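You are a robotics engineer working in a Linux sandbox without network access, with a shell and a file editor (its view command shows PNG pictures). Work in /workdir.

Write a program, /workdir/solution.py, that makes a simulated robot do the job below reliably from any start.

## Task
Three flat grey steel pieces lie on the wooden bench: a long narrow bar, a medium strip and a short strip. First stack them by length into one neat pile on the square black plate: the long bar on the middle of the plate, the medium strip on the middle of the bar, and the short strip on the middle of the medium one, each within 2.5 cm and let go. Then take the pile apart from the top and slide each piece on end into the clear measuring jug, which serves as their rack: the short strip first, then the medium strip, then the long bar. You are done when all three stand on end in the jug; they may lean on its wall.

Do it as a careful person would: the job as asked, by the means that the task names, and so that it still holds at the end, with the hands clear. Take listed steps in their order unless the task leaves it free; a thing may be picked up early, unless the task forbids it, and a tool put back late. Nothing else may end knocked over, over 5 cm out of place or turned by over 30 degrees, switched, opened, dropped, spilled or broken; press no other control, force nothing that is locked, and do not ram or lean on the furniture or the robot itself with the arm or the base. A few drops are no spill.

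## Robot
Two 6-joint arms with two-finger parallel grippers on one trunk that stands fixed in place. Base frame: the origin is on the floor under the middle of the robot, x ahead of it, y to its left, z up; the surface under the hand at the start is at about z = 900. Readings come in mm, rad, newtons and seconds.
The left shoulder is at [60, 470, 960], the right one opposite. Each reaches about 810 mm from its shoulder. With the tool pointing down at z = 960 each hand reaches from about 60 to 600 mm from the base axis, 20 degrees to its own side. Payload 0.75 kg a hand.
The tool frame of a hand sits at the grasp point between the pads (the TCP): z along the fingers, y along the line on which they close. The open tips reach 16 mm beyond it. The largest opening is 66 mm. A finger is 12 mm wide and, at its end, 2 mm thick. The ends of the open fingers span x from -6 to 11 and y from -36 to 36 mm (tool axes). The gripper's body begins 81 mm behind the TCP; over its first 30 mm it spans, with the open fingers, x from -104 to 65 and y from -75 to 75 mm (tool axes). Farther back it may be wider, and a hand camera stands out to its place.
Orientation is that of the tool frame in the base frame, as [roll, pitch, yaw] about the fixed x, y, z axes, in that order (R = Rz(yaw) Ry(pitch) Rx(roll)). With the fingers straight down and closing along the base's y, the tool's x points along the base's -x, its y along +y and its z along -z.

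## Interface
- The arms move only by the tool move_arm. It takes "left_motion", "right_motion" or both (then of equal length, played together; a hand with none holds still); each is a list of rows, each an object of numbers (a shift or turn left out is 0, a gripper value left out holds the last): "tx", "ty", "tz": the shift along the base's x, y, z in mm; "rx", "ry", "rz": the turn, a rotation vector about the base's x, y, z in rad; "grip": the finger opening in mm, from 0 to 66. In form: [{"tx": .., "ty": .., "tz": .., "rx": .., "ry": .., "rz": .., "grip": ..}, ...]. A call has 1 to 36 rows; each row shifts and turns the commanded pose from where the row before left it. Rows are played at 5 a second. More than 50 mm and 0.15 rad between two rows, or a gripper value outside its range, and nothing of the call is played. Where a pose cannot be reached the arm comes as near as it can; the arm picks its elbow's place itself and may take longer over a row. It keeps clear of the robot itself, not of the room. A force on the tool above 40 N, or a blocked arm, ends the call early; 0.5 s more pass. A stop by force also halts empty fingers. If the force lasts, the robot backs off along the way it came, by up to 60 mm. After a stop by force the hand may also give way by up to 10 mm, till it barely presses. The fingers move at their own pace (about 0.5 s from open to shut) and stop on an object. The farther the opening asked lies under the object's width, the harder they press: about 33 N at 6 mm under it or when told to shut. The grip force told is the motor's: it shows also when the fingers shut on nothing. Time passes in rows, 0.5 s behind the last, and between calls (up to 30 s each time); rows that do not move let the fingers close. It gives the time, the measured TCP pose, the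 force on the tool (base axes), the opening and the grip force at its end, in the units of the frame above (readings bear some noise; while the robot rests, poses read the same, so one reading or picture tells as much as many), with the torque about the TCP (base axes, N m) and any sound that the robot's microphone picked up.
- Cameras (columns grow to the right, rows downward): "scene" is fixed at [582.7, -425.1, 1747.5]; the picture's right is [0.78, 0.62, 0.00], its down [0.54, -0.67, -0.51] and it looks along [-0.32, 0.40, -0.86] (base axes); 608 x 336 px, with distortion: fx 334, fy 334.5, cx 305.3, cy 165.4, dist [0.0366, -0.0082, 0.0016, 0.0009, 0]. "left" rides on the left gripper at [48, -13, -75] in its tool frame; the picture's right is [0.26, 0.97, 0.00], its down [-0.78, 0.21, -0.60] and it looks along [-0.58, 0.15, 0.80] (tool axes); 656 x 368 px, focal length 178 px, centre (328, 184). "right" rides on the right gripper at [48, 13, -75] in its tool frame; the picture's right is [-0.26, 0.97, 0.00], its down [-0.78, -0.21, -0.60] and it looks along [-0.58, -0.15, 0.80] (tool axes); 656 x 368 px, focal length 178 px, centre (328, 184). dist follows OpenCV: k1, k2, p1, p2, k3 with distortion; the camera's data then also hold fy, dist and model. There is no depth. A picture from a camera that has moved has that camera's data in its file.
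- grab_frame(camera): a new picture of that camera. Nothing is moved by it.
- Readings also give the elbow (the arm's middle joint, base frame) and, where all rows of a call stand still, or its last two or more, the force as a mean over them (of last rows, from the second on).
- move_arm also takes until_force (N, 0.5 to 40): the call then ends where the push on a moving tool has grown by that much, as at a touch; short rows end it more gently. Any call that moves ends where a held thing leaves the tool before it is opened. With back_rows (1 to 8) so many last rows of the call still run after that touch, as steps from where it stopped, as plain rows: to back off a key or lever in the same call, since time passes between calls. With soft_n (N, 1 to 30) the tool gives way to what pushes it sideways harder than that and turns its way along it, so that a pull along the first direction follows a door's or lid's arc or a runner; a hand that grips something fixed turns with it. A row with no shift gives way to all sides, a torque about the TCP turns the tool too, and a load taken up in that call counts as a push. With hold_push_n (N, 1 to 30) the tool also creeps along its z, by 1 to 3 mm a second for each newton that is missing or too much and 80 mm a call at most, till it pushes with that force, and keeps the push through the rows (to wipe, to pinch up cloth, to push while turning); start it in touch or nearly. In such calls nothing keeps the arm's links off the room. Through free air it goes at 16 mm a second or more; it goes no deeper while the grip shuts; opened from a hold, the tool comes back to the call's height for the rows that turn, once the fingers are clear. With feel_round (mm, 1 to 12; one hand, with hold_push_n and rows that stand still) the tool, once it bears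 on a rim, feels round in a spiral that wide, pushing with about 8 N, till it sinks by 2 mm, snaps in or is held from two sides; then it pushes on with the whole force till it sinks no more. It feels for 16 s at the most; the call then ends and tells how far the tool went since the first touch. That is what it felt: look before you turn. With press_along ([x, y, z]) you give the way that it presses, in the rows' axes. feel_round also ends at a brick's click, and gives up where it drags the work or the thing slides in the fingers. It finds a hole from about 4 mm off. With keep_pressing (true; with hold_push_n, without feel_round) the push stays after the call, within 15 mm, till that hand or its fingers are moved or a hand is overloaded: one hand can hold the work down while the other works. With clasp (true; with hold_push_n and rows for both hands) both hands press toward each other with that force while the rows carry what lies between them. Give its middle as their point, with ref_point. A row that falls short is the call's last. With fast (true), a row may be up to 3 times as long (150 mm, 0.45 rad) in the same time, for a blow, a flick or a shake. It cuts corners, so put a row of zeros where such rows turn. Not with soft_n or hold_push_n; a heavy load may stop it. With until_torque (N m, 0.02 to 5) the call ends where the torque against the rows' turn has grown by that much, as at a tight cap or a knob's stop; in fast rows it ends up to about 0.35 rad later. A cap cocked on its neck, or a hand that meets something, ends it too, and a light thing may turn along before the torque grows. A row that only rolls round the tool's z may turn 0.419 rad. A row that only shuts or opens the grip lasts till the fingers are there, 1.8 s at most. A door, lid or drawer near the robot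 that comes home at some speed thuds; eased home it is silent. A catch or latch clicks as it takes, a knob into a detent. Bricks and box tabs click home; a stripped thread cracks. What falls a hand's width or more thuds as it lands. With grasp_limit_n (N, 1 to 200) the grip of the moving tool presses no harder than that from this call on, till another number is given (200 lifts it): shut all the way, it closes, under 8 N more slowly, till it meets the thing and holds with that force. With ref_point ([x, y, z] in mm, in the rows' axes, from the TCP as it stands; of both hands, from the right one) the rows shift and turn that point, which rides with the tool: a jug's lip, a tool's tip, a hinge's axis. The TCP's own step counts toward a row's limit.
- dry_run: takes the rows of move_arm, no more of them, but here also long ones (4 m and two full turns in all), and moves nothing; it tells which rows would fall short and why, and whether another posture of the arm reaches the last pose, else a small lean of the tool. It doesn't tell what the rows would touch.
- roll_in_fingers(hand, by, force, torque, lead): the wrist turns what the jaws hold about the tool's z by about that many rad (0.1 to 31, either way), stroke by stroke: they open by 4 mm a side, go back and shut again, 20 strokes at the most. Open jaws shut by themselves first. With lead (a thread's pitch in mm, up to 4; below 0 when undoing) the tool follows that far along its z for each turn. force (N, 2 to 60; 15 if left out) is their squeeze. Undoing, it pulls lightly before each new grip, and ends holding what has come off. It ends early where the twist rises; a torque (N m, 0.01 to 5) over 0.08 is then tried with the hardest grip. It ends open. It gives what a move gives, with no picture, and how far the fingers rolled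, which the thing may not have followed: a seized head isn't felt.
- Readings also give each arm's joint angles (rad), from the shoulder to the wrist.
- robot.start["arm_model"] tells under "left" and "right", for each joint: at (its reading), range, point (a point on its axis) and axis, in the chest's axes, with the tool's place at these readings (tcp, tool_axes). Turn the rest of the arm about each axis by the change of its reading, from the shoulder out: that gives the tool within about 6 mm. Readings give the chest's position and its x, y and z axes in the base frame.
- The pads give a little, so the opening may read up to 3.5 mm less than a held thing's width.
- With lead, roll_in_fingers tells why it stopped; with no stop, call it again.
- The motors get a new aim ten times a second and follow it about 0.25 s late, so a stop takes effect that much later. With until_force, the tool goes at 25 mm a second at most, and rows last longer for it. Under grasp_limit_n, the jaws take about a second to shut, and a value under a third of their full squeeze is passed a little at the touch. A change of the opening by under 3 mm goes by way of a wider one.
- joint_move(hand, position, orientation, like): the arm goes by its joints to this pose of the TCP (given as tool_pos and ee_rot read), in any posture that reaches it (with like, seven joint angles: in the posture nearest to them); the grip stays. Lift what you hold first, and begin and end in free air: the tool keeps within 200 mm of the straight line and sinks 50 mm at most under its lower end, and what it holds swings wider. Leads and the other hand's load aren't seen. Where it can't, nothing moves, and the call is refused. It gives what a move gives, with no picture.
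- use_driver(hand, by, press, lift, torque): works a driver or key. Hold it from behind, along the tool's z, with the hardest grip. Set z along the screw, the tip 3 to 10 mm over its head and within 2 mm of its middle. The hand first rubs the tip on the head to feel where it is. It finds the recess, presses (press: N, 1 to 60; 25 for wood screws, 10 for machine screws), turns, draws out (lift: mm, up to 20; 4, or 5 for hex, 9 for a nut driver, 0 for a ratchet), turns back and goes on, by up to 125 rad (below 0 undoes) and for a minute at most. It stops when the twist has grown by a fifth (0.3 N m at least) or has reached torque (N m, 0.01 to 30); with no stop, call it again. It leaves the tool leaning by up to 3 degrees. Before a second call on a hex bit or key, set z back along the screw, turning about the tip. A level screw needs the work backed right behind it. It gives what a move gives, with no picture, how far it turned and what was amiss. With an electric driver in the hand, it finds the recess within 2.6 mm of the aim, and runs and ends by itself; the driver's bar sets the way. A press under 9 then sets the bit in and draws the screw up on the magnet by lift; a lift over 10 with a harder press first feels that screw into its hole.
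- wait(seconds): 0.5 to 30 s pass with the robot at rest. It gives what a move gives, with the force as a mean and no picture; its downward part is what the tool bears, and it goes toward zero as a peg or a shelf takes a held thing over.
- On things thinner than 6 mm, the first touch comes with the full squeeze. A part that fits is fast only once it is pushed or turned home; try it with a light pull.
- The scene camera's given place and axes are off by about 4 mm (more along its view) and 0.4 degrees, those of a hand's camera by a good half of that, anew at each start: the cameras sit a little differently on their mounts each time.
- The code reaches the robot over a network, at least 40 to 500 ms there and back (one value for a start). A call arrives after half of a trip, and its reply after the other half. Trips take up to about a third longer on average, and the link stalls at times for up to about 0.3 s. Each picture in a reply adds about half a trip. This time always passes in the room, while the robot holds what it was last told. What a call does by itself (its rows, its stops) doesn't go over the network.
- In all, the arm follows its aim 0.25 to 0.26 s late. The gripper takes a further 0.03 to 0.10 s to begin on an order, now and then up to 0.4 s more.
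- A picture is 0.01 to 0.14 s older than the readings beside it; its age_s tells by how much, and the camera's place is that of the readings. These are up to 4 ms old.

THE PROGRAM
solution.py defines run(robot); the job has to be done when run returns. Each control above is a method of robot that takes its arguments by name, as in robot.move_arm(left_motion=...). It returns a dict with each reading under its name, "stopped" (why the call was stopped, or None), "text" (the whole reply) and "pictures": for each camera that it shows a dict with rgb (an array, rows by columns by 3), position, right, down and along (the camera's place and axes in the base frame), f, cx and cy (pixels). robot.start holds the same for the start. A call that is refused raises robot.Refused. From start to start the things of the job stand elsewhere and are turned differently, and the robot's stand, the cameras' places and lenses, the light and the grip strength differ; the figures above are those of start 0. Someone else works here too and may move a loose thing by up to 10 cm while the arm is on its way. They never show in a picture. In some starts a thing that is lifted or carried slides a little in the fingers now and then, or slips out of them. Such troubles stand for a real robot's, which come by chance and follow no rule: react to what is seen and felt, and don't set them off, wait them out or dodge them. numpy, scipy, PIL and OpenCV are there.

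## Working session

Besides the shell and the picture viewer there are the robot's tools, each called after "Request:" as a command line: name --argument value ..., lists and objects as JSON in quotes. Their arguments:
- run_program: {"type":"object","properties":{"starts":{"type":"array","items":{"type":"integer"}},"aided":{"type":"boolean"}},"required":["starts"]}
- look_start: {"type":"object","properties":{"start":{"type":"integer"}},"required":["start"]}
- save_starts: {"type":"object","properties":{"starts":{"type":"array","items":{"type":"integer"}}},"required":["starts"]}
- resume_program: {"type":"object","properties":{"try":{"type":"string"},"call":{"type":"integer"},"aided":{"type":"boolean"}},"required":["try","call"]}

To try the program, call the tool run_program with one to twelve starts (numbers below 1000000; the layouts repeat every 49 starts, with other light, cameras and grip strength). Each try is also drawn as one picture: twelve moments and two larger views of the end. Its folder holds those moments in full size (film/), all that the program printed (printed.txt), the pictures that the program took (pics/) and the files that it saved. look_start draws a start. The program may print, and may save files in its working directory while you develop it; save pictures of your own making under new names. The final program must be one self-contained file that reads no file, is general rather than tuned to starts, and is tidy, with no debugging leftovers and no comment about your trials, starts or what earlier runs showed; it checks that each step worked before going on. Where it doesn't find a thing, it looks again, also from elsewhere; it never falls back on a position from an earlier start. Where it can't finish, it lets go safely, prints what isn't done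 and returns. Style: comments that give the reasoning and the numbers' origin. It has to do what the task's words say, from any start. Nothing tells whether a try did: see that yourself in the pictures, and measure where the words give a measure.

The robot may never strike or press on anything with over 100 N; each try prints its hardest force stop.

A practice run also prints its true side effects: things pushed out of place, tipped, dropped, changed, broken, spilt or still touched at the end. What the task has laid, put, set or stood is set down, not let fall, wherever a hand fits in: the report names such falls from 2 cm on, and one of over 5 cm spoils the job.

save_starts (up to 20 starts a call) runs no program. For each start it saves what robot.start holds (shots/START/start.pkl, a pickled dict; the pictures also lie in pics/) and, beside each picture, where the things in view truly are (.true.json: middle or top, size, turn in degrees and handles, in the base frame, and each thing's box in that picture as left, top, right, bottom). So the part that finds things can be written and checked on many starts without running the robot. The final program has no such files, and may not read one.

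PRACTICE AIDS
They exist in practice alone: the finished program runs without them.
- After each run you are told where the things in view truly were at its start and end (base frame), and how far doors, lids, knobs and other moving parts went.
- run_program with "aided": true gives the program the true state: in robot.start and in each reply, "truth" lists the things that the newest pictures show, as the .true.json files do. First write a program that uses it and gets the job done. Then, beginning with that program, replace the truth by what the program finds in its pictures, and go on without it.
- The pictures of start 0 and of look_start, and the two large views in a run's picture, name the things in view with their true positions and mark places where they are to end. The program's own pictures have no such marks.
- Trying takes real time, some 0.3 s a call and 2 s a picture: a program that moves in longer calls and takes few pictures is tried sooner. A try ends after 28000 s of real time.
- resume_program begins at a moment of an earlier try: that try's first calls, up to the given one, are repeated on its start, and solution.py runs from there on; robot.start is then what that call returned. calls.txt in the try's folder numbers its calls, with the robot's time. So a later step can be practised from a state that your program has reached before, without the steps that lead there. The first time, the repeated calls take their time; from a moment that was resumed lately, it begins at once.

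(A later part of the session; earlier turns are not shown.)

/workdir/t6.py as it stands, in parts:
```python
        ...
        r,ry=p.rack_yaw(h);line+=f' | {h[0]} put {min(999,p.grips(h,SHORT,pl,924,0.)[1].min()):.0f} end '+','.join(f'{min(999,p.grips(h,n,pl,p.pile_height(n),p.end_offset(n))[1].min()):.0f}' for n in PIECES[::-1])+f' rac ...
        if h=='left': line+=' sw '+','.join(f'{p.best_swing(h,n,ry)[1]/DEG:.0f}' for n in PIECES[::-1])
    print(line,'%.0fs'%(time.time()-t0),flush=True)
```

```bash
cd /workdir; export OMP_NUM_THREADS=1; sed -i "s/if h=='left': line+=' sw '/if r<400: line+=' sw '/" t6.py; (python t6.py 0 > dev/o0.txt & python t6.py 1 > dev/o1.txt; wait); sort -n dev/o0.txt dev/o1.txt | sed 's/short off[^|]*//; s/ crowd 0//; s/put 999 end 999,999,999 rack 999/-/'
```

```text
 0 pick r0/10 r0/10 l0/10 | pile 0 | l put 878 end 670,638,611 rack 50 sw 20,25,35 | r put 0 end 0,0,0 rack 124 sw 50,45,55 1s
 1 pick r0/10 r0/15 l28/0 | pile 72 | l put 2 end 1,1,1 rack 35 sw 20,20,20 | r put 12 end 5,4,2 rack 999 1s
 2 pick r0/10 r0/10 l0/10 | pile 96 | l put 9 end 4,2,2 rack 113 sw 45,45,55 | r put 5 end 2,1,0 rack 999 1s
 3 pick r0/15 r0/10 l0/10 | pile 90 | l put 3 end 0,1,1 rack 35 sw 20,20,20 | r put 3 end 0,0,0 rack 999 1s
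 4 pick r2/20 r0/15 l0/10 | pile 156 | l put 0 end 0,0,0 rack 32 sw 20,20,20 | r - 1s
 5 pick r0/10 r0/10 l55/-10 | pile 0 | l put 9 end 5,4,2 rack 36 sw 20,20,20 | r put 7 end 4,3,2 rack 624 1s
 6 pick r0/10 r0/10 l63/45 | pile 0 | l put 10 end 5,4,3 rack 41 sw 20,30,25 | r put 89 end 39,33,27 rack 999 1s
 7 pick r0/10 r0/10 l14/-15 | pile 84 | l put 14 end 7,6,5 rack 35 sw 20,20,25 | r put 5 end 2,1,0 rack 483 1s
 8 pick r0/10 r0/10 l0/10 | pile 168 | l put 79 end 29,25,23 rack 52 sw 20,30,35 | r put 8 end 5,4,2 rack 338 sw 65,65,65 1s
 9 pick r9/30 r0/10 l2/10 | pile 162 | l put 68 end 24,23,18 rack 46 sw 20,20,30 | r put 2 end 0,0,0 rack 173 sw 65,55,65 1s
10 pick r4/25 r0/10 l6/-10 | pile 132 | l put 0 end 0,0,0 rack 35 sw 20,20,20 | r - 1s
11 pick r0/10 r0/10 l0/10 | pile 126 | l put 10 end 4,4,2 rack 57 sw 20,30,40 | r put 0 end 0,0,0 rack 139 sw 50,45,60 1s
12 pick r0/10 r0/10 l0/10 | pile 144 | l put 39 end 18,16,15 rack 109 sw 45,40,50 | r put 1 end 0,0,0 rack 265 sw 65,65,65 1s
13 pick r0/10 r0/10 l30/45 | pile 156 | l put 21 end 11,10,7 rack 63 sw 25,30,40 | r put 8 end 6,5,3 rack 274 sw 65,65,65 1s
14 pick r0/10 r0/10 l0/10 | pile 0 | l put 999 end 999,999,999 rack 101 sw 45,40,50 | r put 0 end 0,0,0 rack 111 sw 45,40,55 1s
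15 pick r25/10 r25/10 l0/10 | pile 120 | l put 10 end 4,2,2 rack 79 sw 25,35,45 | r put 0 end 0,0,0 rack 423 1s
16 pick r0/10 r0/10 l0/10 | pile 120 | l put 4 end 2,0,0 rack 71 sw 25,35,40 | r put 0 end 0,0,0 rack 811 1s
17 pick r6/30 r0/10 l41/40 | pile 36 | l put 999 end 999,999,999 rack 159 sw 45,45,65 | r put 15 end 7,6,4 rack 999 1s
18 pick r0/10 r0/10 l0/10 | pile 120 | l put 10 end 4,3,2 rack 138 sw 50,45,60 | r put 0 end 0,0,0 rack 418 1s
19 pick r0/10 r0/10 l0/10 | pile 114 | l put 2 end 0,0,0 rack 69 sw 25,35,40 | r put 2 end 0,0,0 rack 830 1s
20 pick r0/10 r0/10 l0/10 | pile 66 | l put 0 end 0,0,0 rack 60 sw 20,30,40 | r put 4 end 1,0,0 rack 999 1s
21 pick r0/10 r0/10 l0/10 | pile 114 | l put 12 end 5,4,2 rack 113 sw 45,45,55 | r put 0 end 0,0,0 rack 542 1s
22 pick r0/10 r0/10 l0/10 | pile 0 | l put 9 end 5,4,2 rack 35 sw 20,20,30 | r put 6 end 3,2,1 rack 215 sw 65,65,65 1s
23 pick r0/15 r0/10 l0/10 | pile 168 | l put 16 end 8,7,5 rack 38 sw 20,25,20 | r put 11 end 8,6,4 rack 358 sw 65,65,65 1s
24 pick r0/10 r0/10 l0/10 | pile 174 | l put 7 end 4,2,2 rack 41 sw 20,30,25 | r put 6 end 4,2,2 rack 247 sw 65,65,65 1s
25 pick r0/15 r0/10 l0/10 | pile 78 | l put 2 end 0,0,0 rack 32 sw 20,20,20 | r put 6 end 2,2,1 rack 999 1s
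26 pick r0/10 r0/10 l0/15 | pile 114 | l put 4 end 0,0,0 rack 111 sw 45,40,55 | r put 0 end 0,0,0 rack 257 sw 65,65,65 1s
27 pick r0/10 r0/10 l3/20 | pile 174 | l put 4 end 2,1,0 rack 39 sw 20,25,25 | r put 680 end 485,466,456 rack 999 1s
28 pick r0/10 r0/10 l1/15 | pile 120 | l put 10 end 4,3,2 rack 81 sw 25,35,45 | r put 0 end 0,0,0 rack 722 1s
29 pick r0/10 r0/10 l0/10 | pile 138 | l put 5 end 2,1,0 rack 35 sw 20,20,25 | r - 1s
30 pick r4/25 r0/10 l0/10 | pile 162 | l put 7 end 2,2,2 rack 42 sw 20,20,30 | r put 999 end 999,999,970 rack 999 1s
31 pick r0/10 r0/10 l11/35 | pile 102 | l put 10 end 4,3,2 rack 42 sw 20,20,30 | r put 2 end 0,0,0 rack 999 1s
32 pick r0/10 r0/10 l82/45 | pile 36 | l put 999 end 999,999,999 rack 104 sw 45,40,50 | r put 2 end 0,0,0 rack 187 sw 65,60,65 1s
33 pick r6/10 r6/10 l0/10 | pile 60 | l put 0 end 0,0,0 rack 49 sw 20,25,35 | r put 6 end 2,1,0 rack 999 1s
34 pick r4/25 r0/10 l0/10 | pile 102 | l put 14 end 11,15,20 rack 65 sw 25,30,40 | r put 18 end 11,10,8 rack 999 1s
35 pick r0/10 r0/10 l24/30 | pile 102 | l put 14 end 6,5,5 rack 49 sw 20,25,35 | r put 15 end 10,8,6 rack 999 1s
36 pick r0/10 r0/10 l0/10 | pile 0 | l put 999 end 999,999,999 rack 109 sw 45,40,50 | r put 0 end 0,0,0 rack 127 sw 50,45,55 1s
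37 pick r1/15 r0/10 l0/10 | pile 156 | l put 34 end 16,14,11 rack 102 sw 45,40,50 | r put 4 end 2,1,0 rack 329 sw 65,65,65 1s
38 pick r0/10 r0/10 l0/15 | pile 0 | l put 999 end 999,999,999 rack 71 sw 25,35,40 | r put 0 end 0,0,0 rack 101 sw 45,40,50 1s
39 pick r0/10 r0/10 l1/15 | pile 42 | l put 999 end 999,999,999 rack 93 sw 30,35,45 | r put 9 end 4,2,2 rack 999 1s
40 pick r0/10 r0/10 l3/20 | pile 114 | l put 21 end 10,9,6 rack 57 sw 20,30,40 | r put 0 end 0,0,0 rack 331 sw 65,65,65 1s
41 pick r0/10 r0/10 l0/10 | pile 30 | l put 999 end 999,999,999 rack 170 sw 65,50,65 | r put 1 end 0,0,0 rack 683 1s
42 pick r0/10 r0/10 l302/45 | pile 102 | l put 60 end 20,17,14 rack 57 sw 20,30,40 | r put 4 end 2,1,0 rack 999 1s
43 pick r6/25 r0/10 l0/10 | pile 150 | l put 4 end 0,1,0 rack 42 sw 20,30,25 | r - 1s
44 pick r13/35 r0/10 l6/-5 | pile 138 | l put 0 end 0,0,0 rack 34 sw 20,20,25 | r - 1s
45 pick r5/25 r0/10 l0/10 | pile 114 | l put 7 end 2,2,1 rack 41 sw 20,30,25 | r put 0 end 0,0,0 rack 179 sw 65,65,65 1s
46 pick r5/25 r0/10 l0/10 | pile 60 | l put 0 end 0,0,0 rack 32 sw 20,20,20 | r put 2 end 0,0,0 rack 999 1s
47 pick r0/10 r0/10 l2/20 | pile 108 | l put 14 end 6,4,4 rack 82 sw 25,35,45 | r put 7 end 4,3,2 rack 999 1s
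48 pick r0/15 r0/10 l3/10 | pile 114 | l put 6 end 2,2,0 rack 63 sw 25,30,40 | r put 0 end 0,0,0 rack 442 1s
```

```bash
cd /workdir; ls; wc -l src/*.py solution.py; cat mk.sh; ls runs
```

```text
bak
cl.py
dev
dv.py
e1.py
e2.py
e3.py
e4.py
e5.py
ed.py
exp_common.py
feas.py
ff.py
final.py
fit0.py
fit1.py
fr.py
fr2.py
fr3.py
fr4.py
fr5.py
ft.py
jl.py
kin.py
lk.py
mk.sh
mont.py
pics
runs
shots
solution.py
src
start0
t1.py
t2.py
t3.py
t4.py
t5.py
t6.py
t7.py
t8.py
tab.py
    83 src/devhook.py
   235 src/p1.py
   660 src/p2.py
   367 src/p3.py
   613 src/p4.py
  1958 solution.py
  3916 total
#!/bin/sh
cd /workdir; cat src/p1.py src/p2.py src/p3.py src/p4.py > final.py
if [ "$1" = final ]; then cp final.py solution.py; else cat final.py src/devhook.py > solution.py; fi
python -c "import solution" && wc -l solution.py
004_start0
005_start8
006_start8
007_start8
008_start0
008_start13
008_start27
008_start4
009_start13
010_start13
011_start0
011_start13
012_start0
```

```bash
cd /workdir; cat src/p1.py
```

```text
"""Stack three steel pieces on the plate, then stand them on end in the jug.

Units are mm and rad in the robot's base frame; a pose is a 4 x 4 matrix.

The arms' readings are off by millimetres and degrees, so every picture is used twice: the edges
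of the things correct both their places and a model of those errors (class World). All motion is
planned in true poses and turned into readings at the last moment (class Hand).

The pieces are too flat to be gripped from the side and too heavy to be held level by one end.
So each is pinched near one end, that end is raised, and the piece swivels between the fingertips
under its own weight until it hangs; then it is clamped and lowered to the jug's floor.
"""
import cv2
import numpy as np
from scipy.optimize import least_squares, linprog
from scipy.spatial.transform import Rotation

DEG = np.pi / 180
UP = np.array([0.0, 0.0, 1.0])
BENCH = 900.0
# The part of the bench that is searched (x from, x to, y from, y to): all that the arms can reach.
AREA = (230.0, 740.0, -560.0, 600.0)

BAR, MEDIUM, SHORT, PLATE, JUG = "long bar", "medium strip", "short strip", "plate", "jug"
PIECES = (BAR, MEDIUM, SHORT)
THINGS = PIECES + (PLATE, JUG)
# Length, width and thickness.
SIZE = {BAR: (220, 30, 10), MEDIUM: (150, 50, 8), SHORT: (120, 50, 8), PLATE: (140, 140, 6)}
# The jug is a cone; its handle and its spout stand out on opposite sides.
JUG_FLOOR, JUG_RIM, WATER_LEVEL = 904.0, 1045.0, 968.5
FOOT_RADIUS, RIM_RADIUS, WALL, HANDLE_REACH, SPOUT_REACH = 50.5, 60.0, 2.5, 101.0, 72.0
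# The middle line of the handle: radius, height and half its width.
HANDLE = np.array([[68, 1035, 12], [77, 1035, 12], [86, 1032, 11], [93, 1025, 10], [96, 1012, 9], [96, 998, 8],
                   [96, 984, 8], [96, 970, 7], [95, 956, 6], [95, 942, 5]], float)
BEARINGS = np.arange(72) * 5 * DEG

OPEN = 66.0
# Cross-sections of a finger: tool z, x from and to, and from and to outward of the pad's plane.
FINGER = np.array([[16, -2, 8, 0, 2], [-20, -12, 16, 1, 17], [-42, -14, 22, 3, 23],
                   [-55, -17, 28, 5, 26], [-70, -17, 24, 5, 26], [-100, -30, 21, 5, 26]], float)
# The outline of an open fingertip as its own camera sees it: tool x, outward of the pad, tool z.
FINGERTIP = np.array([[15.4, 17.2, -20], [8, 2, 16.2], [8, 0, 16.2], [-1.8, 0, 16.2], [-14.3, 3.3, -20]])


class Stuck(Exception):
    """A step cannot be done as things stand; the text says why."""


# ---------------------------------------------------------------------------------- geometry

def turn(axis, angle):
    """Rotation matrices about axis 0, 1 or 2, for any array of angles."""
    angle = np.asarray(angle, float)
    i, j = (axis + 1) % 3, (axis + 2) % 3
    R = np.zeros(angle.shape + (3, 3))
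    R[..., axis, axis] = 1
    R[..., i, i] = R[..., j, j] = np.cos(angle)
    R[..., j, i] = np.sin(angle)
    R[..., i, j] = -R[..., j, i]
    return R


def pose(R, p):
    p = np.asarray(p, float)
    T = np.zeros(np.broadcast_shapes(R.shape[:-2], p.shape[:-1]) + (4, 4))
    T[..., :3, :3], T[..., :3, 3], T[..., 3, 3] = R, p, 1
    return T


def carry(T, points):
    """Points (k, 3) given in the frames T (..., 4, 4), as (..., k, 3) in the outer frame."""
    return points @ np.swapaxes(T[..., :3, :3], -1, -2) + T[..., None, :3, 3]


def nudged(T, twist):
    """T shifted by twist[:3] and turned about its own origin by twist[3:], in the outer axes."""
    R = cv2.Rodrigues(np.array(twist[3:], float))[0]
    return pose(R @ T[..., :3, :3], T[..., :3, 3] + twist[:3])


def twist_between(start, goal):
    return np.r_[(goal - start)[:3, 3], Rotation.from_matrix(goal[:3, :3] @ start[:3, :3].T).as_rotvec()]


def apart(a, b):
    """How far poses lie from each other; a turn counts as the way of a 200 mm lever."""
    change = a - b
    return np.maximum(length(change[..., :3, 3]), 200 * np.sqrt((change[..., :3, :3] ** 2).sum((-2, -1)) / 2))


def strides(T):
    return apart(T[..., 1:, :, :], T[..., :-1, :, :])


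def shifted(T, shift):
    return pose(T[..., :3, :3], T[..., :3, 3] + shift)


def heading(yaw):
    yaw = np.asarray(yaw, float)
    return np.stack([np.cos(yaw), np.sin(yaw), 0 * yaw], -1)


def wrap(angle, period=2 * np.pi):
    return (angle + period / 2) % period - period / 2


def length(vectors):
    return np.sqrt((np.asarray(vectors) ** 2).sum(-1))


def grid(*axes):
    """All combinations of the values given, as one flat array for each axis."""
    return [a.ravel() for a in np.meshgrid(*[np.asarray(a, float) for a in axes], indexing="ij")]


def block(x, y, z, counts=(2, 2, 2)):
    """Points that fill a box given by its three ranges."""
    return np.stack(grid(*[np.linspace(*r, n) for r, n in zip((x, y, z), counts)]), -1)


def body(name, counts=(2, 2, 2), grown=0.0):
    """Points of a flat thing in its own frame, which lies in its middle with x along it."""
    return block(*[(-s / 2 - grown, s / 2 + grown) for s in SIZE[name]], counts)


def hand_pose(point, yaw, tilt, anchor=(0.0, 0.0, 0.0)):
    """The tool pose that has the tool point `anchor` at `point`.

    The fingers close level and across the heading `yaw`; they point down and, by `tilt`, ahead.
    """
    R = turn(2, yaw) @ turn(1, -np.asarray(tilt)) @ np.diag([-1.0, 1.0, -1.0])
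    return pose(R, point - (R @ np.asarray(anchor, float)[..., None])[..., 0])


def yaw_and_tilt(T):
    return np.arctan2(-T[..., 0, 1], T[..., 1, 1]), np.arctan2(-T[..., 2, 0], -T[..., 2, 2])


def finger_sections(opening, side):
    """The corners of one finger's cross-sections, in the tool frame."""
    return np.array([[[x, side * (opening / 2 + y), z] for x in (x0, x1) for y in (y0, y1)]
                     for z, x0, x1, y0, y1 in FINGER])


def tip_height(T):
    """The height of the fingertips' lowest corner."""
    return carry(T, FINGERTIP[2:4])[..., 2].min(-1)


class Arm:
    """The kinematics of an arm: waist, rise of the upper arm, elbow, roll, wrist bend, spin."""

    TOOL_ON_LINK = np.array([[0.0, 0, 1], [0, 1, 0], [-1, 0, 0]])

    def __init__(self, side, start):
        model = start["arm_model"][side]
        points = np.array(model["point"], float)
        self.side = side
        self.shoulder = points[1] + start["chest position"]
        self.upper, self.fore = length(points[3] - points[1]), length(points[5] - points[3])
        self.hand = length(np.array(model["tcp"]) - points[5])
        self.mount = np.linalg.inv(self.reading(start)) @ camera_pose(start["pictures"][side])

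    def reading(self, reply):
        R = Rotation.from_euler("xyz", reply[self.side + "_ee_rot"]).as_matrix()
        return pose(R, reply[self.side + "_tool_pos"])

    def bearing(self, point):
        return np.arctan2(point[..., 1] - self.shoulder[1], point[..., 0] - self.shoulder[0])

    def wrist(self, T):
        return T[..., :3, 3] - self.hand * T[..., :3, 2]

    def elbow(self, q):
        return self.shoulder + self.upper * (turn(2, q[..., 0]) @ turn(1, -q[..., 1]))[..., 0]

    def joints(self, T):
        """Joint angles for tool poses; a wrist out of reach gives a straight elbow."""
        to_wrist = self.wrist(T) - self.shoulder
        span, a, b = length(to_wrist), self.upper, self.fore
        waist = np.arctan2(to_wrist[..., 1], to_wrist[..., 0])
        rise = (np.arcsin(to_wrist[..., 2] / span)
                + np.arccos(np.clip((a * a + span ** 2 - b * b) / (2 * a * span), -1, 1)))
        elbow = np.arccos(np.clip((span ** 2 - a * a - b * b) / (2 * a * b), -1, 1))
        M = turn(1, rise - elbow) @ turn(2, -waist) @ T[..., :3, :3] @ self.TOOL_ON_LINK.T
        return np.stack([waist, rise, elbow, np.arctan2(M[..., 1, 0], -M[..., 2, 0]),
                         np.arccos(np.clip(M[..., 0, 0], -1, 1)),
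                         np.arctan2(M[..., 0, 1], M[..., 0, 2])], -1)

    def tool(self, q):
        fore = turn(2, q[..., 0]) @ turn(1, q[..., 2] - q[..., 1])
        link = fore @ turn(0, q[..., 3]) @ turn(1, q[..., 4]) @ turn(0, q[..., 5])
        return pose(link @ self.TOOL_ON_LINK,
                    self.elbow(q) + self.fore * fore[..., 0] + self.hand * link[..., 0])


def camera_pose(data):
    left, _, right = np.linalg.svd(np.array([data["right"], data["down"], data["along"]], float).T)
    return pose(left @ right, data["position"])


class Held:
    """A piece between the fingertips, which leaves it three freedoms in the pads' plane.

    `swing` is the angle from the fingers' direction to the piece's far end, toward the camera's
    side; `ahead` and `above` place the piece's middle from the fingertips, along it and across it.
    """

    TIPS = np.array([5.0, 0.0, 13.0])

    def __init__(self, name, swing, ahead, above):
        self.name, self.swing, self.ahead, self.above = name, swing, ahead, above
        along = np.stack([np.sin(swing), 0 * swing, np.cos(swing)], -1)
        normal = np.stack([-np.cos(swing), 0 * swing, np.sin(swing)], -1)
        axes = np.stack([along, np.cross(normal, along), normal], -1)
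        self.frame = pose(axes, self.TIPS + along * np.asarray(ahead)[..., None]
                          + normal * np.asarray(above)[..., None])

    @classmethod
    def between(cls, name, tool, piece):
        """The hold of fingers at the pose `tool` on a piece at the pose `piece`."""
        relative = np.linalg.inv(tool) @ piece
        along = relative[:3, 0] * np.sign(relative[1, 1])
        offset = relative[:3, 3] - cls.TIPS
        return cls(name, np.arctan2(along[0], along[2]), offset @ along, offset @ relative[:3, 2])

    @property
    def hangs(self):
        return self.ahead > 20 and self.swing > -40 * DEG

    @property
    def foot(self):
        """The middle of the far end, in the tool frame."""
        return self.frame[:3, 3] + self.frame[:3, 0] * SIZE[self.name][0] / 2
```

```bash
cd /workdir; cat src/p4.py | head -520
```

```text
# ------------------------------------------------------------------------------------ moving

FIRM = 200.0  # as a limit on the grip this means none
# Grips under which a piece swivels, yet which bear five times its weight.
LOOSE = {SHORT: 12.0, MEDIUM: 14.0, BAR: 15.0}


class Hand:
    """Moves one arm through true poses.

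    Rows shift the arm's aim, and a joint follows only once the aim leads it by enough to overcome
    its friction; on turning back that costs up to 25 mm at the hand. So the rows add that lead, and
    each call starts from the pose that was read, which makes up for what the last one has missed.
    """

    def __init__(self, robot, planner, side):
        self.robot, self.planner, self.world, self.side = robot, planner, planner.world, side
        self.arm, self.width = self.world.arms[side], robot.start[side + "_gripper_width"]
        self.aim = self.angles + self.slack(self.angles)[1]
        # Out of the other arm's way and out of the scene camera's view of the bench.
        self.home = hand_pose(np.array([300, 560 if side == "left" else -560, 1180]), 0.0, 20 * DEG)

    @property
    def pose(self):
        return self.world.true_pose(self.side, self.world.readings[self.side])

    @property
    def held(self):
        return self.world.loads[self.side]

    @held.setter
    def held(self, held):
        self.world.loads[self.side] = held

    @property
    def angles(self):
        return self.arm.joints(self.world.readings[self.side])

    def slack(self, angles):
        """The lead that sets each joint moving, and the sag; both as the joint readings show them.

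        The shoulder's grow with the reach. The leads are taken a sixth short, so as not to overshoot.
        """
        reach = length((self.arm.wrist(self.arm.tool(angles)) - self.arm.shoulder)[:2]) / 600
        return (np.array([3.1, 3.5 + 18 * reach, 8.0, 3.0, 4.2, 3.4]) / 1000,
                np.array([0, (45 if self.held else 34) * reach, 0, 0, 0, 0]) / 1000)

    def call(self, rows, driven=0.0, **options):
        """Play rows, and return why they were stopped, if they were.

        `driven` is 1 or -1 for each joint that the rows end by turning that way.
        """
        try:
            reply = self.robot.move_arm(**{self.side + "_motion": rows}, **options)
        except self.robot.Refused as refusal:
            raise Stuck(f"a move was refused: {refusal}")
        stopped = reply["stopped"]
        if stopped:  # give the fingers time to shut, if they have lost their load
            reply = self.robot.wait(seconds=1)
        self.world.readings = {side: arm.reading(reply) for side, arm in self.world.arms.items()}
        self.width = reply[self.side + "_gripper_width"]
        band, sag = self.slack(self.angles)
        lead = -band if stopped else np.where(driven, driven * band, np.clip(self.aim - self.angles - sag, -band, band))
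        self.aim = self.angles + sag + lead
        if self.held and not self.holds(self.held.name):
            name, self.held = self.held.name, None
            raise Stuck(f"the {name} has slipped out of the fingers")
        return stopped

    def holds(self, name):
        return -6 < self.width - SIZE[name][1] < 4  # the pads give by up to 3.5

    def grip(self, opening, force=FIRM):
        for _ in range(3):
            if not self.call([{"grip": float(min(opening, OPEN))}], grasp_limit_n=force):
                return
        raise Stuck(f"the {self.side} hand's fingers keep being stopped")

    def advance(self, poses):
        """Go through as many of the poses as fit into a call. Returns their number, or 0 on a stop."""
        angles, rows, count = self.angles, [], 0
        lead = self.aim - angles - self.slack(angles)[1]
        for goal in self.world.joints(self.side, np.asarray(poses)):
            band, sag = self.slack(goal)
            # The lead swings over gradually, so that a joint that all but rests is not shaken.
            lead = np.clip(lead + 6 * (goal - angles), -band, band)
            start, angles, self.aim = self.aim, goal, goal + sag + lead
            twist = twist_between(self.arm.tool(start), self.arm.tool(self.aim))
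            # A stretched arm turns its joints slowly, or their drag would read as a collision.
            pace = np.interp(goal[2], [35 * DEG, 70 * DEG], [0.03, 0.2])
            parts = 1 + int(min(max(length(twist[:3]) / 45, length(twist[3:]) / 0.14,
                                    np.abs(self.aim - start)[:3].max() / pace), 11))
            rows += [dict(zip(("tx", "ty", "tz", "rx", "ry", "rz"), (twist / parts).tolist()))] * parts
            count += 1
            if len(rows) > 24:
                break
        return 0 if self.call(rows, np.trunc(lead / band)) else count

    def play(self, poses):
        """Go through the poses. Friction alone can stop a move, so it takes four stops to give up."""
        poses, stops = np.asarray(poses), 0
        while len(poses):
            count = self.advance(poses)
            if not count:
                stops, count = stops + 1, np.argmin(apart(poses, self.pose))
            if stops == 4:
                raise Stuck(f"the {self.side} arm is blocked")
            poses = poses[count:]

    def follow(self, way, stride):
        """Go along closely spaced poses, at most `stride` a row, and slower at the ends."""
        steps = strides(way)
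        distance, rows = np.r_[0, np.cumsum(steps)], np.r_[0, np.cumsum(steps / stride)]
        part = np.linspace(0, 1, 2 + int(1.4 * rows[-1]))[1:]
        index = np.searchsorted(rows, rows[-1] * (part - 0.4 * np.sin(2 * np.pi * part) / (2 * np.pi)) - 1e-6)
        # The first and last 40 mm are calls of their own, since the tight spots lie there.
        for chunk in np.split(way[index], np.searchsorted(distance[index], [40, max(distance[-1] - 40, 40)])):
            if len(chunk):
                self.play(chunk)

    def slide(self, shift, stride=12.0):
        """Go in a straight line."""
        way = shifted(self.pose, np.linspace(0, 1, 60)[:, None] * shift)
        self.follow(way, stride)
        self.settle(way[-1], 8.0)

    def glide(self, goal):
        """Go slowly and directly to a pose nearby."""
        start = self.pose
        twist = twist_between(start, goal)
        self.follow(np.array([nudged(start, part * twist) for part in np.linspace(0, 1, 60)]), 15.0)

    def settle(self, goal, tolerance=2.0):
        for _ in range(8):
            if apart(self.pose, goal) < tolerance:
                break
            self.play([goal])

    def travel(self, goal):
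        way = self.planner.route(self.side, self.pose, goal, self.held, self.width)
        room = self.planner.room(self.side, way[1::4], self.width, self.held)
        self.follow(way, np.repeat(np.clip(room / 2.5, 10, 24 if self.held else 36), 4))
        self.settle(goal, 6.0)

    def back_off(self):
        self.slide(-HOVER * self.pose[:3, 2])

    def park(self):
        if length((self.pose - self.home)[:3, 3]) > 60:
            self.travel(self.home)

    def lower(self, way, probe, beyond, push=3.5):
        """Lower the tool's point `probe` until something bears it, or to `beyond` under its goal.

        `way` gives the pose for each height over the goal. The force reading is mostly friction,
        so a touch is told by the hand staying `push` mm behind its aim, which presses with 2 N a mm.
        Returns the height of the touch over the goal, or None.
        """
        def height(T):
            return carry(T, probe[None])[0, 2] - carry(way(0.0), probe[None])[0, 2]

        now, lost = height(self.pose), 0.0
        while now > 0.6 - beyond:
            step = min(2.5 if lost else np.clip(now - 6, 2.5, 10.0), now + beyond)
            stopped = not self.advance([way(now - step)])
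            gone, now = now - height(self.pose), height(self.pose)
            lost = lost + step - gone if gone < 0.6 * step else 0.0
            # A touch that comes too early has to prove itself by more of a push.
            if step <= 2.5 and gone < 0.35 * step and lost > max(push, min(now, 11)):
                if not stopped:  # a stop has taken the push off already
                    self.call([{"tz": float(lost - 1)}])
                return now
        return None

    def descend(self, goal, beyond):
        """Like lower, along the fingers to the pose `goal`, and straight down past it."""
        def way(height):
            return backed_off(goal, height / -goal[2, 2]) if height > 0 else shifted(goal, UP * height)

        return self.lower(way, Held.TIPS, beyond)

    def picture(self):
        data = self.robot.grab_frame(camera=self.side)["pictures"][self.side]
        return Picture(self.side, data, self.width, self.held)

    def look(self, wanted=()):
        """Learn from a picture, and return which of the wanted things it shows."""
        picture = self.picture()
        if self.held and self.held.hangs:
            self.gauge(picture)
        return self.world.study(picture, wanted)

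    def gauge(self, picture):
        """See how the load hangs. Where the picture does not tell, it is taken to hang as before."""
        swings = self.held.swing + np.arange(-30, 21, 2) * DEG
        picture.held = self.held = self.world.gauge(picture, self.held, swings) or self.held


# ----------------------------------------------------------------------------------- the job

ATTEMPTS = 8  # how often a step may go wrong before the job is given up
UNDER = {BAR: PLATE, MEDIUM: BAR, SHORT: MEDIUM}
ENTRY = JUG_RIM + 30 - JUG_FLOOR  # the height over the jug's floor at which a piece waits


class Job:
    """The steps of the job. Each acts on what was last seen, and raises Stuck if that proves wrong."""

    def __init__(self, robot):
        self.robot = robot
        self.world = World({side: Arm(side, robot.start) for side in ("left", "right")})
        self.world.readings = {side: arm.reading(robot.start) for side, arm in self.world.arms.items()}
        self.planner = Planner(self.world)
        self.hands = {side: Hand(robot, self.planner, side) for side in self.world.arms}
        self.pile_was_built, self.racked = False, []
        self.racking = None  # the arm that fills the jug, and its heading

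    def use(self, side):
        """The hand on that side, with the other one out of its way."""
        for hand in self.hands.values():
            if hand.side != side:
                hand.park()
        return self.hands.get(side)

    # -- looking

    def overview(self, wanted):
        picture = Picture("scene", self.robot.grab_frame(camera="scene")["pictures"]["scene"])
        seen = self.world.study(picture, wanted)
        if self.planner.bare is None:
            self.planner.map_bench(picture)
        return seen

    def inspect(self, side, point, wanted, views):
        """Look at a point with a hand's camera, from elsewhere than the `views` had so far."""
        hand = self.hands[side]
        view = self.planner.viewpoint(side, np.array([*point[:2], BENCH + 20]), hand.held, hand.width, views)
        if view is None:
            return set()
        views.append(view)
        self.use(side).travel(view)
        return hand.look(wanted)

    def take_stock(self):
        """Find all things that are not in the jug: by the scene camera, else by those of the hands."""
        world, views = self.world, []
        self.use(None)
        wanted = [name for name in (PLATE, *PIECES, JUG) if name not in self.racked]
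        seen = self.overview(wanted)

        def missing():  # what lies under a piece that was seen needs no proof of its own
            return [name for name in wanted if name not in seen and not (
                name in world.flat_things() and seen.intersection(world.lying_on(name)))]

        for name in missing():
            for side in self.hands:
                if name in missing() and name in world.lying:
                    seen |= self.inspect(side, world.place(name), [name], views)
        for name in missing():
            world.lying.pop(name, None)
        if missing():
            self.use(None)
            seen |= self.overview(missing())
        for side, sign in (("left", 1), ("right", -1)):
            for x, y in ((400, 100), (550, 100), (400, 330), (550, 330), (270, 200)):
                if missing():
                    seen |= self.inspect(side, (x, sign * y), missing(), views)
        if missing():
            raise Stuck("not found: " + ", ".join(missing()))

    def survey(self):
        """Find the things, and let each hand see them, which shows how its arm errs."""
        self.take_stock()
        world = self.world
        for side in ("right", "left"):
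            views, shoulder = [], world.arms[side].shoulder
            for name in sorted(world.flat_things(), key=lambda n: length((world.place(n) - shoulder)[:2])):
                if len(views) < 2:
                    self.inspect(side, world.place(name), [], views)
        self.study_jug()
        return True

    def study_jug(self):
        """Look at the jug from several sides, until it is clear where its handle points."""
        world, views = self.world, []
        side = min(self.hands, key=lambda s: length((world.place(JUG) - world.arms[s].shoulder)[:2]))
        for _ in range(4):
            if world.handle_bearings().sum() <= 8:
                break
            self.inspect(side, world.place(JUG), [JUG], views)

    # -- picking up and setting down

    def approach(self, hand, plan, wanted):
        """Hover over the best of the poses from `plan` until a look no longer shifts it.

        Returns that pose, and which of the wanted things were seen.
        """
        goal, seen = None, set()
        for _ in range(5):
            poses, cost = plan()
            poses, cost = poses.reshape(-1, 4, 4), cost.ravel()
            change = 0 * cost if goal is None else apart(poses, goal)
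            best = np.argmin(cost + np.minimum(change / 3, 15))
            if cost[best] > 1.5 * LIMIT:
                break
            if goal is not None and change[best] < 12:
                hand.settle(backed_off(poses[best], HOVER), 3.0)
                return poses[best], seen
            goal = poses[best]
            hand.travel(backed_off(goal, HOVER))
            seen = hand.look(wanted)
            if wanted and not seen:
                seen = self.overview(wanted)
        raise Stuck(f"the {hand.side} hand cannot get to its place")

    def pick(self, side, name, offset, onward=0.0):
        """Pinch a piece `offset` ahead of its middle. `onward` is the cost of each tilt later on."""
        hand, world, planner = self.use(side), self.world, self.planner

        def plan():
            poses, cost = planner.picks(side, name, offset)
            return poses, cost + np.minimum(onward - np.min(onward), LIMIT)

        grip, seen = self.approach(hand, plan, [name])
        if name not in seen or world.lying_on(name):
            raise Stuck(f"the {name} does not lie as it did")
        on_bench = planner.tip_level(name) == BENCH
        if not on_bench:
            # On a pile the fingers must stop within the piece's 8 mm, so they feel its top first.
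            top = world.height_at(name, carry(grip, Held.TIPS[None])[0])
            hand.grip(6)
            touch = hand.descend(shifted(grip, UP * (top - tip_height(grip))), 7.0)
            if touch is None or touch > 7:
                raise Stuck(f"the {name} does not lie at the height thought")
            world.feel(side, top)
            hand.slide(-35 * grip[:3, 2])
            grip = shifted(grip, UP * (top - SIZE[name][2] + SPARE - tip_height(grip)))
        # Each finger comes down in the middle of the free space on its side.
        left, right = np.clip((planner.finger_room(name, grip) - 4) / 2, 1.5, 8.0)
        grip = shifted(grip, grip[:3, 1] * (left - right) / 2)
        hand.grip(SIZE[name][1] + left + right)
        touch = hand.descend(grip, 8.0 if on_bench else 0.0)
        if touch is not None and touch > 4.5:
            raise Stuck(f"a finger has come down on something beside the {name}")
        if touch is not None and on_bench:
            world.feel(side, BENCH)
        place = world.place(name)
        if name not in hand.look([name]) or length((world.place(name) - place)[:2]) > 8:
            raise Stuck(f"the {name} has moved from between the fingers")
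        hand.grip(0, LOOSE[name] if offset else FIRM)
        if not hand.holds(name):
            raise Stuck(f"the fingers have missed the {name}")
        hand.held = Held.between(name, hand.pose, world.frame(name))
        del world.lying[name]

    def let_go(self, hand):
        """Open the fingers on a piece that lies flat, draw back, and see where it lies."""
        name, frame = hand.held.name, hand.pose @ hand.held.frame
        self.world.put(name, [frame[0, 3], frame[1, 3], np.arctan2(frame[1, 0], frame[0, 0])], 4.0)
        hand.held = None
        hand.grip(SIZE[name][1] + 16)
        hand.back_off()
        hand.grip(OPEN)
        if name not in hand.look([name]):
            raise Stuck(f"the {name} does not lie where it was put")

    def put(self, hand, aim, watched=()):
        """Set a level piece down on the place that `aim` gives; the `watched` things bear on that."""
        world, held = self.world, hand.held

        def plan():
            frames = [world.lying_frame(held.name, place, world.resting(held.name, place))
                      for place in (aim(), aim() + UP * np.pi)]
            poses = np.array(frames) @ np.linalg.inv(held.frame)
            return poses, np.maximum(*[self.planner.cost(hand.side, backed_off(poses, back), hand.width + 16, held)
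                                       for back in (0.0, HOVER)])

        goal, seen = self.approach(hand, plan, watched)
        if watched and not seen:  # the load hides too much, so look from aside
            if not self.inspect(hand.side, world.place(PLATE), watched, []):
                raise Stuck("the plate does not lie as it did")
            goal, _ = self.approach(hand, plan, ())
        # If the pile is gone from under it, the piece goes on down to the bench.
        touch = hand.descend(goal, tip_height(goal) - BENCH + 10)
        if touch is None or touch > 20:
            raise Stuck(f"the {held.name} does not come to rest where it should")
        self.let_go(hand)

    def stand_up(self, hand, swing):
        """Raise the pinched end until the piece hangs at about this swing, then clamp it."""
        name, planner = hand.held.name, self.planner
        for poses in np.split(planner.lift(hand.side, name, hand.pose, swing), 4):
            hand.play(poses)
        hand.settle(poses[-1], 6.0)
        force = LOOSE[name]
        for _ in range(4):
            tilt = yaw_and_tilt(hand.pose)[1]
            hand.held = Held(name, tilt - HANG, hand.held.ahead, hand.held.above)
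            hand.gauge(hand.picture())
            hang = tilt - hand.held.swing
            if hang > 2 * HANG:
                force *= 0.8
                hand.grip(0, force)
            elif hand.held.swing < swing - 7 * DEG:
                hand.held = Held(name, swing + hang - HANG, hand.held.ahead, hand.held.above)
                hand.glide(planner.retilt(hand.side, hand.pose, hand.held, swing + hang))
            else:
                break
        hand.grip(0)

    def lay_down(self, hand, spots):
        """Lay what a hand holds on the best of the spots; a hanging piece foot first."""
        planner, held = self.planner, hand.held
        spots = np.concatenate([spots, spots + UP * np.pi])
        far = length(spots[:, :2] - hand.pose[:2, 3]) / 20
        if not held.hangs:
            tilt = held.swing + np.pi / 2
            cost = planner.cost(hand.side, pinch(spots, BENCH + HOVER / 2, 0.0, tilt, -held.ahead), OPEN, held)
            return self.put(hand, lambda: spots[np.argmin(cost + far)])
        half, tilt = SIZE[held.name][0] / 2, held.swing + HANG
        feet = spots * [1, 1, 0] + heading(spots[:, 2]) * half + UP * (BENCH + 2)
        upright = hand_pose(feet, spots[:, 2], tilt, held.foot)
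        flat = pinch(spots[:, None], BENCH, 0.0, TILTS, -held.ahead)
        flat_cost = planner.cost(hand.side, flat, OPEN) + np.abs(TILTS - 15 * DEG) * 10
        best = np.argmin(planner.cost(hand.side, shifted(upright, 20 * UP), hand.width, held) + flat_cost.min(-1) + far)
        hand.travel(shifted(upright[best], HOVER * UP))
        hand.lower(lambda height: shifted(upright[best], height * UP), held.foot, 25.0)
        hand.grip(0, LOOSE[held.name])
        grip = flat[best, np.argmin(flat_cost[best])]
        for poses in np.array_split(planner.arc(grip, half + held.ahead, 1.0, tilt)[9:0:-1], 4):
            hand.play(poses)
        hand.descend(grip, 10.0)
        hand.held = Held(held.name, yaw_and_tilt(hand.pose)[1] - np.pi / 2, held.ahead, held.above)
        self.let_go(hand)

    def relay(self, name, onward, direct=np.inf):
        """Move a piece to a free spot if it goes on from there for less than `direct`."""
        if direct < RELAY:
            return False
        cost, *how = self.planner.relay(name, onward)
        if cost + RELAY >= direct:
            return False
        side, offset, spot = how
        hand = self.hands[side]
        if offset:
            self.pick(side, name, offset)
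            self.stand_up(hand, 10 * DEG)
        else:
            self.pick(side, name, 0.0, self.planner.grips(side, name, spot, BENCH, 0.0)[1].min(-2))
            hand.back_off()
        self.lay_down(hand, spot[None])
        return True

    def uncover(self, names):
        """Move the topmost of these pieces out of the way, if there is any."""
        for name in reversed(self.world.flat_things()):
            if name in names:
                if not self.relay(name, lambda spots: 0.0):
                    raise Stuck(f"the {name} is in the way and out of reach")
                return True
        return False

    # -- the pile

    def piled(self, name):
        """Whether a piece lies well within the 25 mm allowed, and squarely enough to bear the next."""
        world = self.world
        off = world.place(name) - world.place(UNDER[name])
        along, across = np.abs(off[:2] @ turn(2, world.place(name)[2])[:2, :2])
        return (abs(world.lying[name][0] - self.planner.pile_height(name)) < 1 and np.hypot(along, across) < 17
                and (name == BAR or across < 9 and abs(wrap(off[2], np.pi)) < 10 * DEG))

    def build_pile(self):
        """Do one handling toward the pile. Returns whether it is finished."""
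        world, planner = self.world, self.planner
        name = next((name for name in PIECES if not self.piled(name)), None)
        if name is None:
            self.pile_was_built = True
            return True
        under, later = UNDER[name], PIECES[PIECES.index(name) + 1:]
        if self.uncover([other for other in later if other in world.lying_on(name) + world.lying_on(PLATE)]):
            return False
        yaw = planner.pile_yaw() if name == BAR else None

        def aim():
            return np.r_[world.place(under)[:2], yaw] if name == BAR else world.place(under)

        put = {side: planner.piling(side, name, aim()) for side in self.hands}
        direct, side = min(((planner.picks(s, name, 0.0)[1] + put[s]).min(), s) for s in self.hands)
        if not self.relay(name, lambda spots: np.minimum.reduce([
                (planner.grips(s, name, spots, BENCH, 0.0)[1] + put[s]).min((-2, -1)) for s in self.hands]), direct):
            self.pick(side, name, 0.0, put[side])
            self.hands[side].back_off()
            self.put(self.hands[side], aim, [PLATE, *PIECES[:PIECES.index(name)]])
        return False

    # -- the jug

    def choose_racking(self):
        """The arm and the heading for all three pieces, so that they come to lean like books."""
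        choices = []
        for side in self.hands:
            cost, yaw = self.planner.rack_yaw(side)
            cost += sum(min(self.planner.picks(side, name, self.planner.end_offset(name))[1].min(), 1.5 * RELAY)
                        for name in PIECES if name not in self.racked)
            choices.append((cost, side, yaw))
        return min(choices)[1:]

    def rack_next(self):
        """Do one handling toward the jug. Returns whether all three stand in it."""
        planner = self.planner
        name = next((name for name in reversed(PIECES) if name not in self.racked), None)
        if name is None:
            return True
        if self.uncover(self.world.lying_on(name)):
            return False
        if not self.racked or planner.best_swing(self.racking[0], name, self.racking[1])[0] > LIMIT:
```

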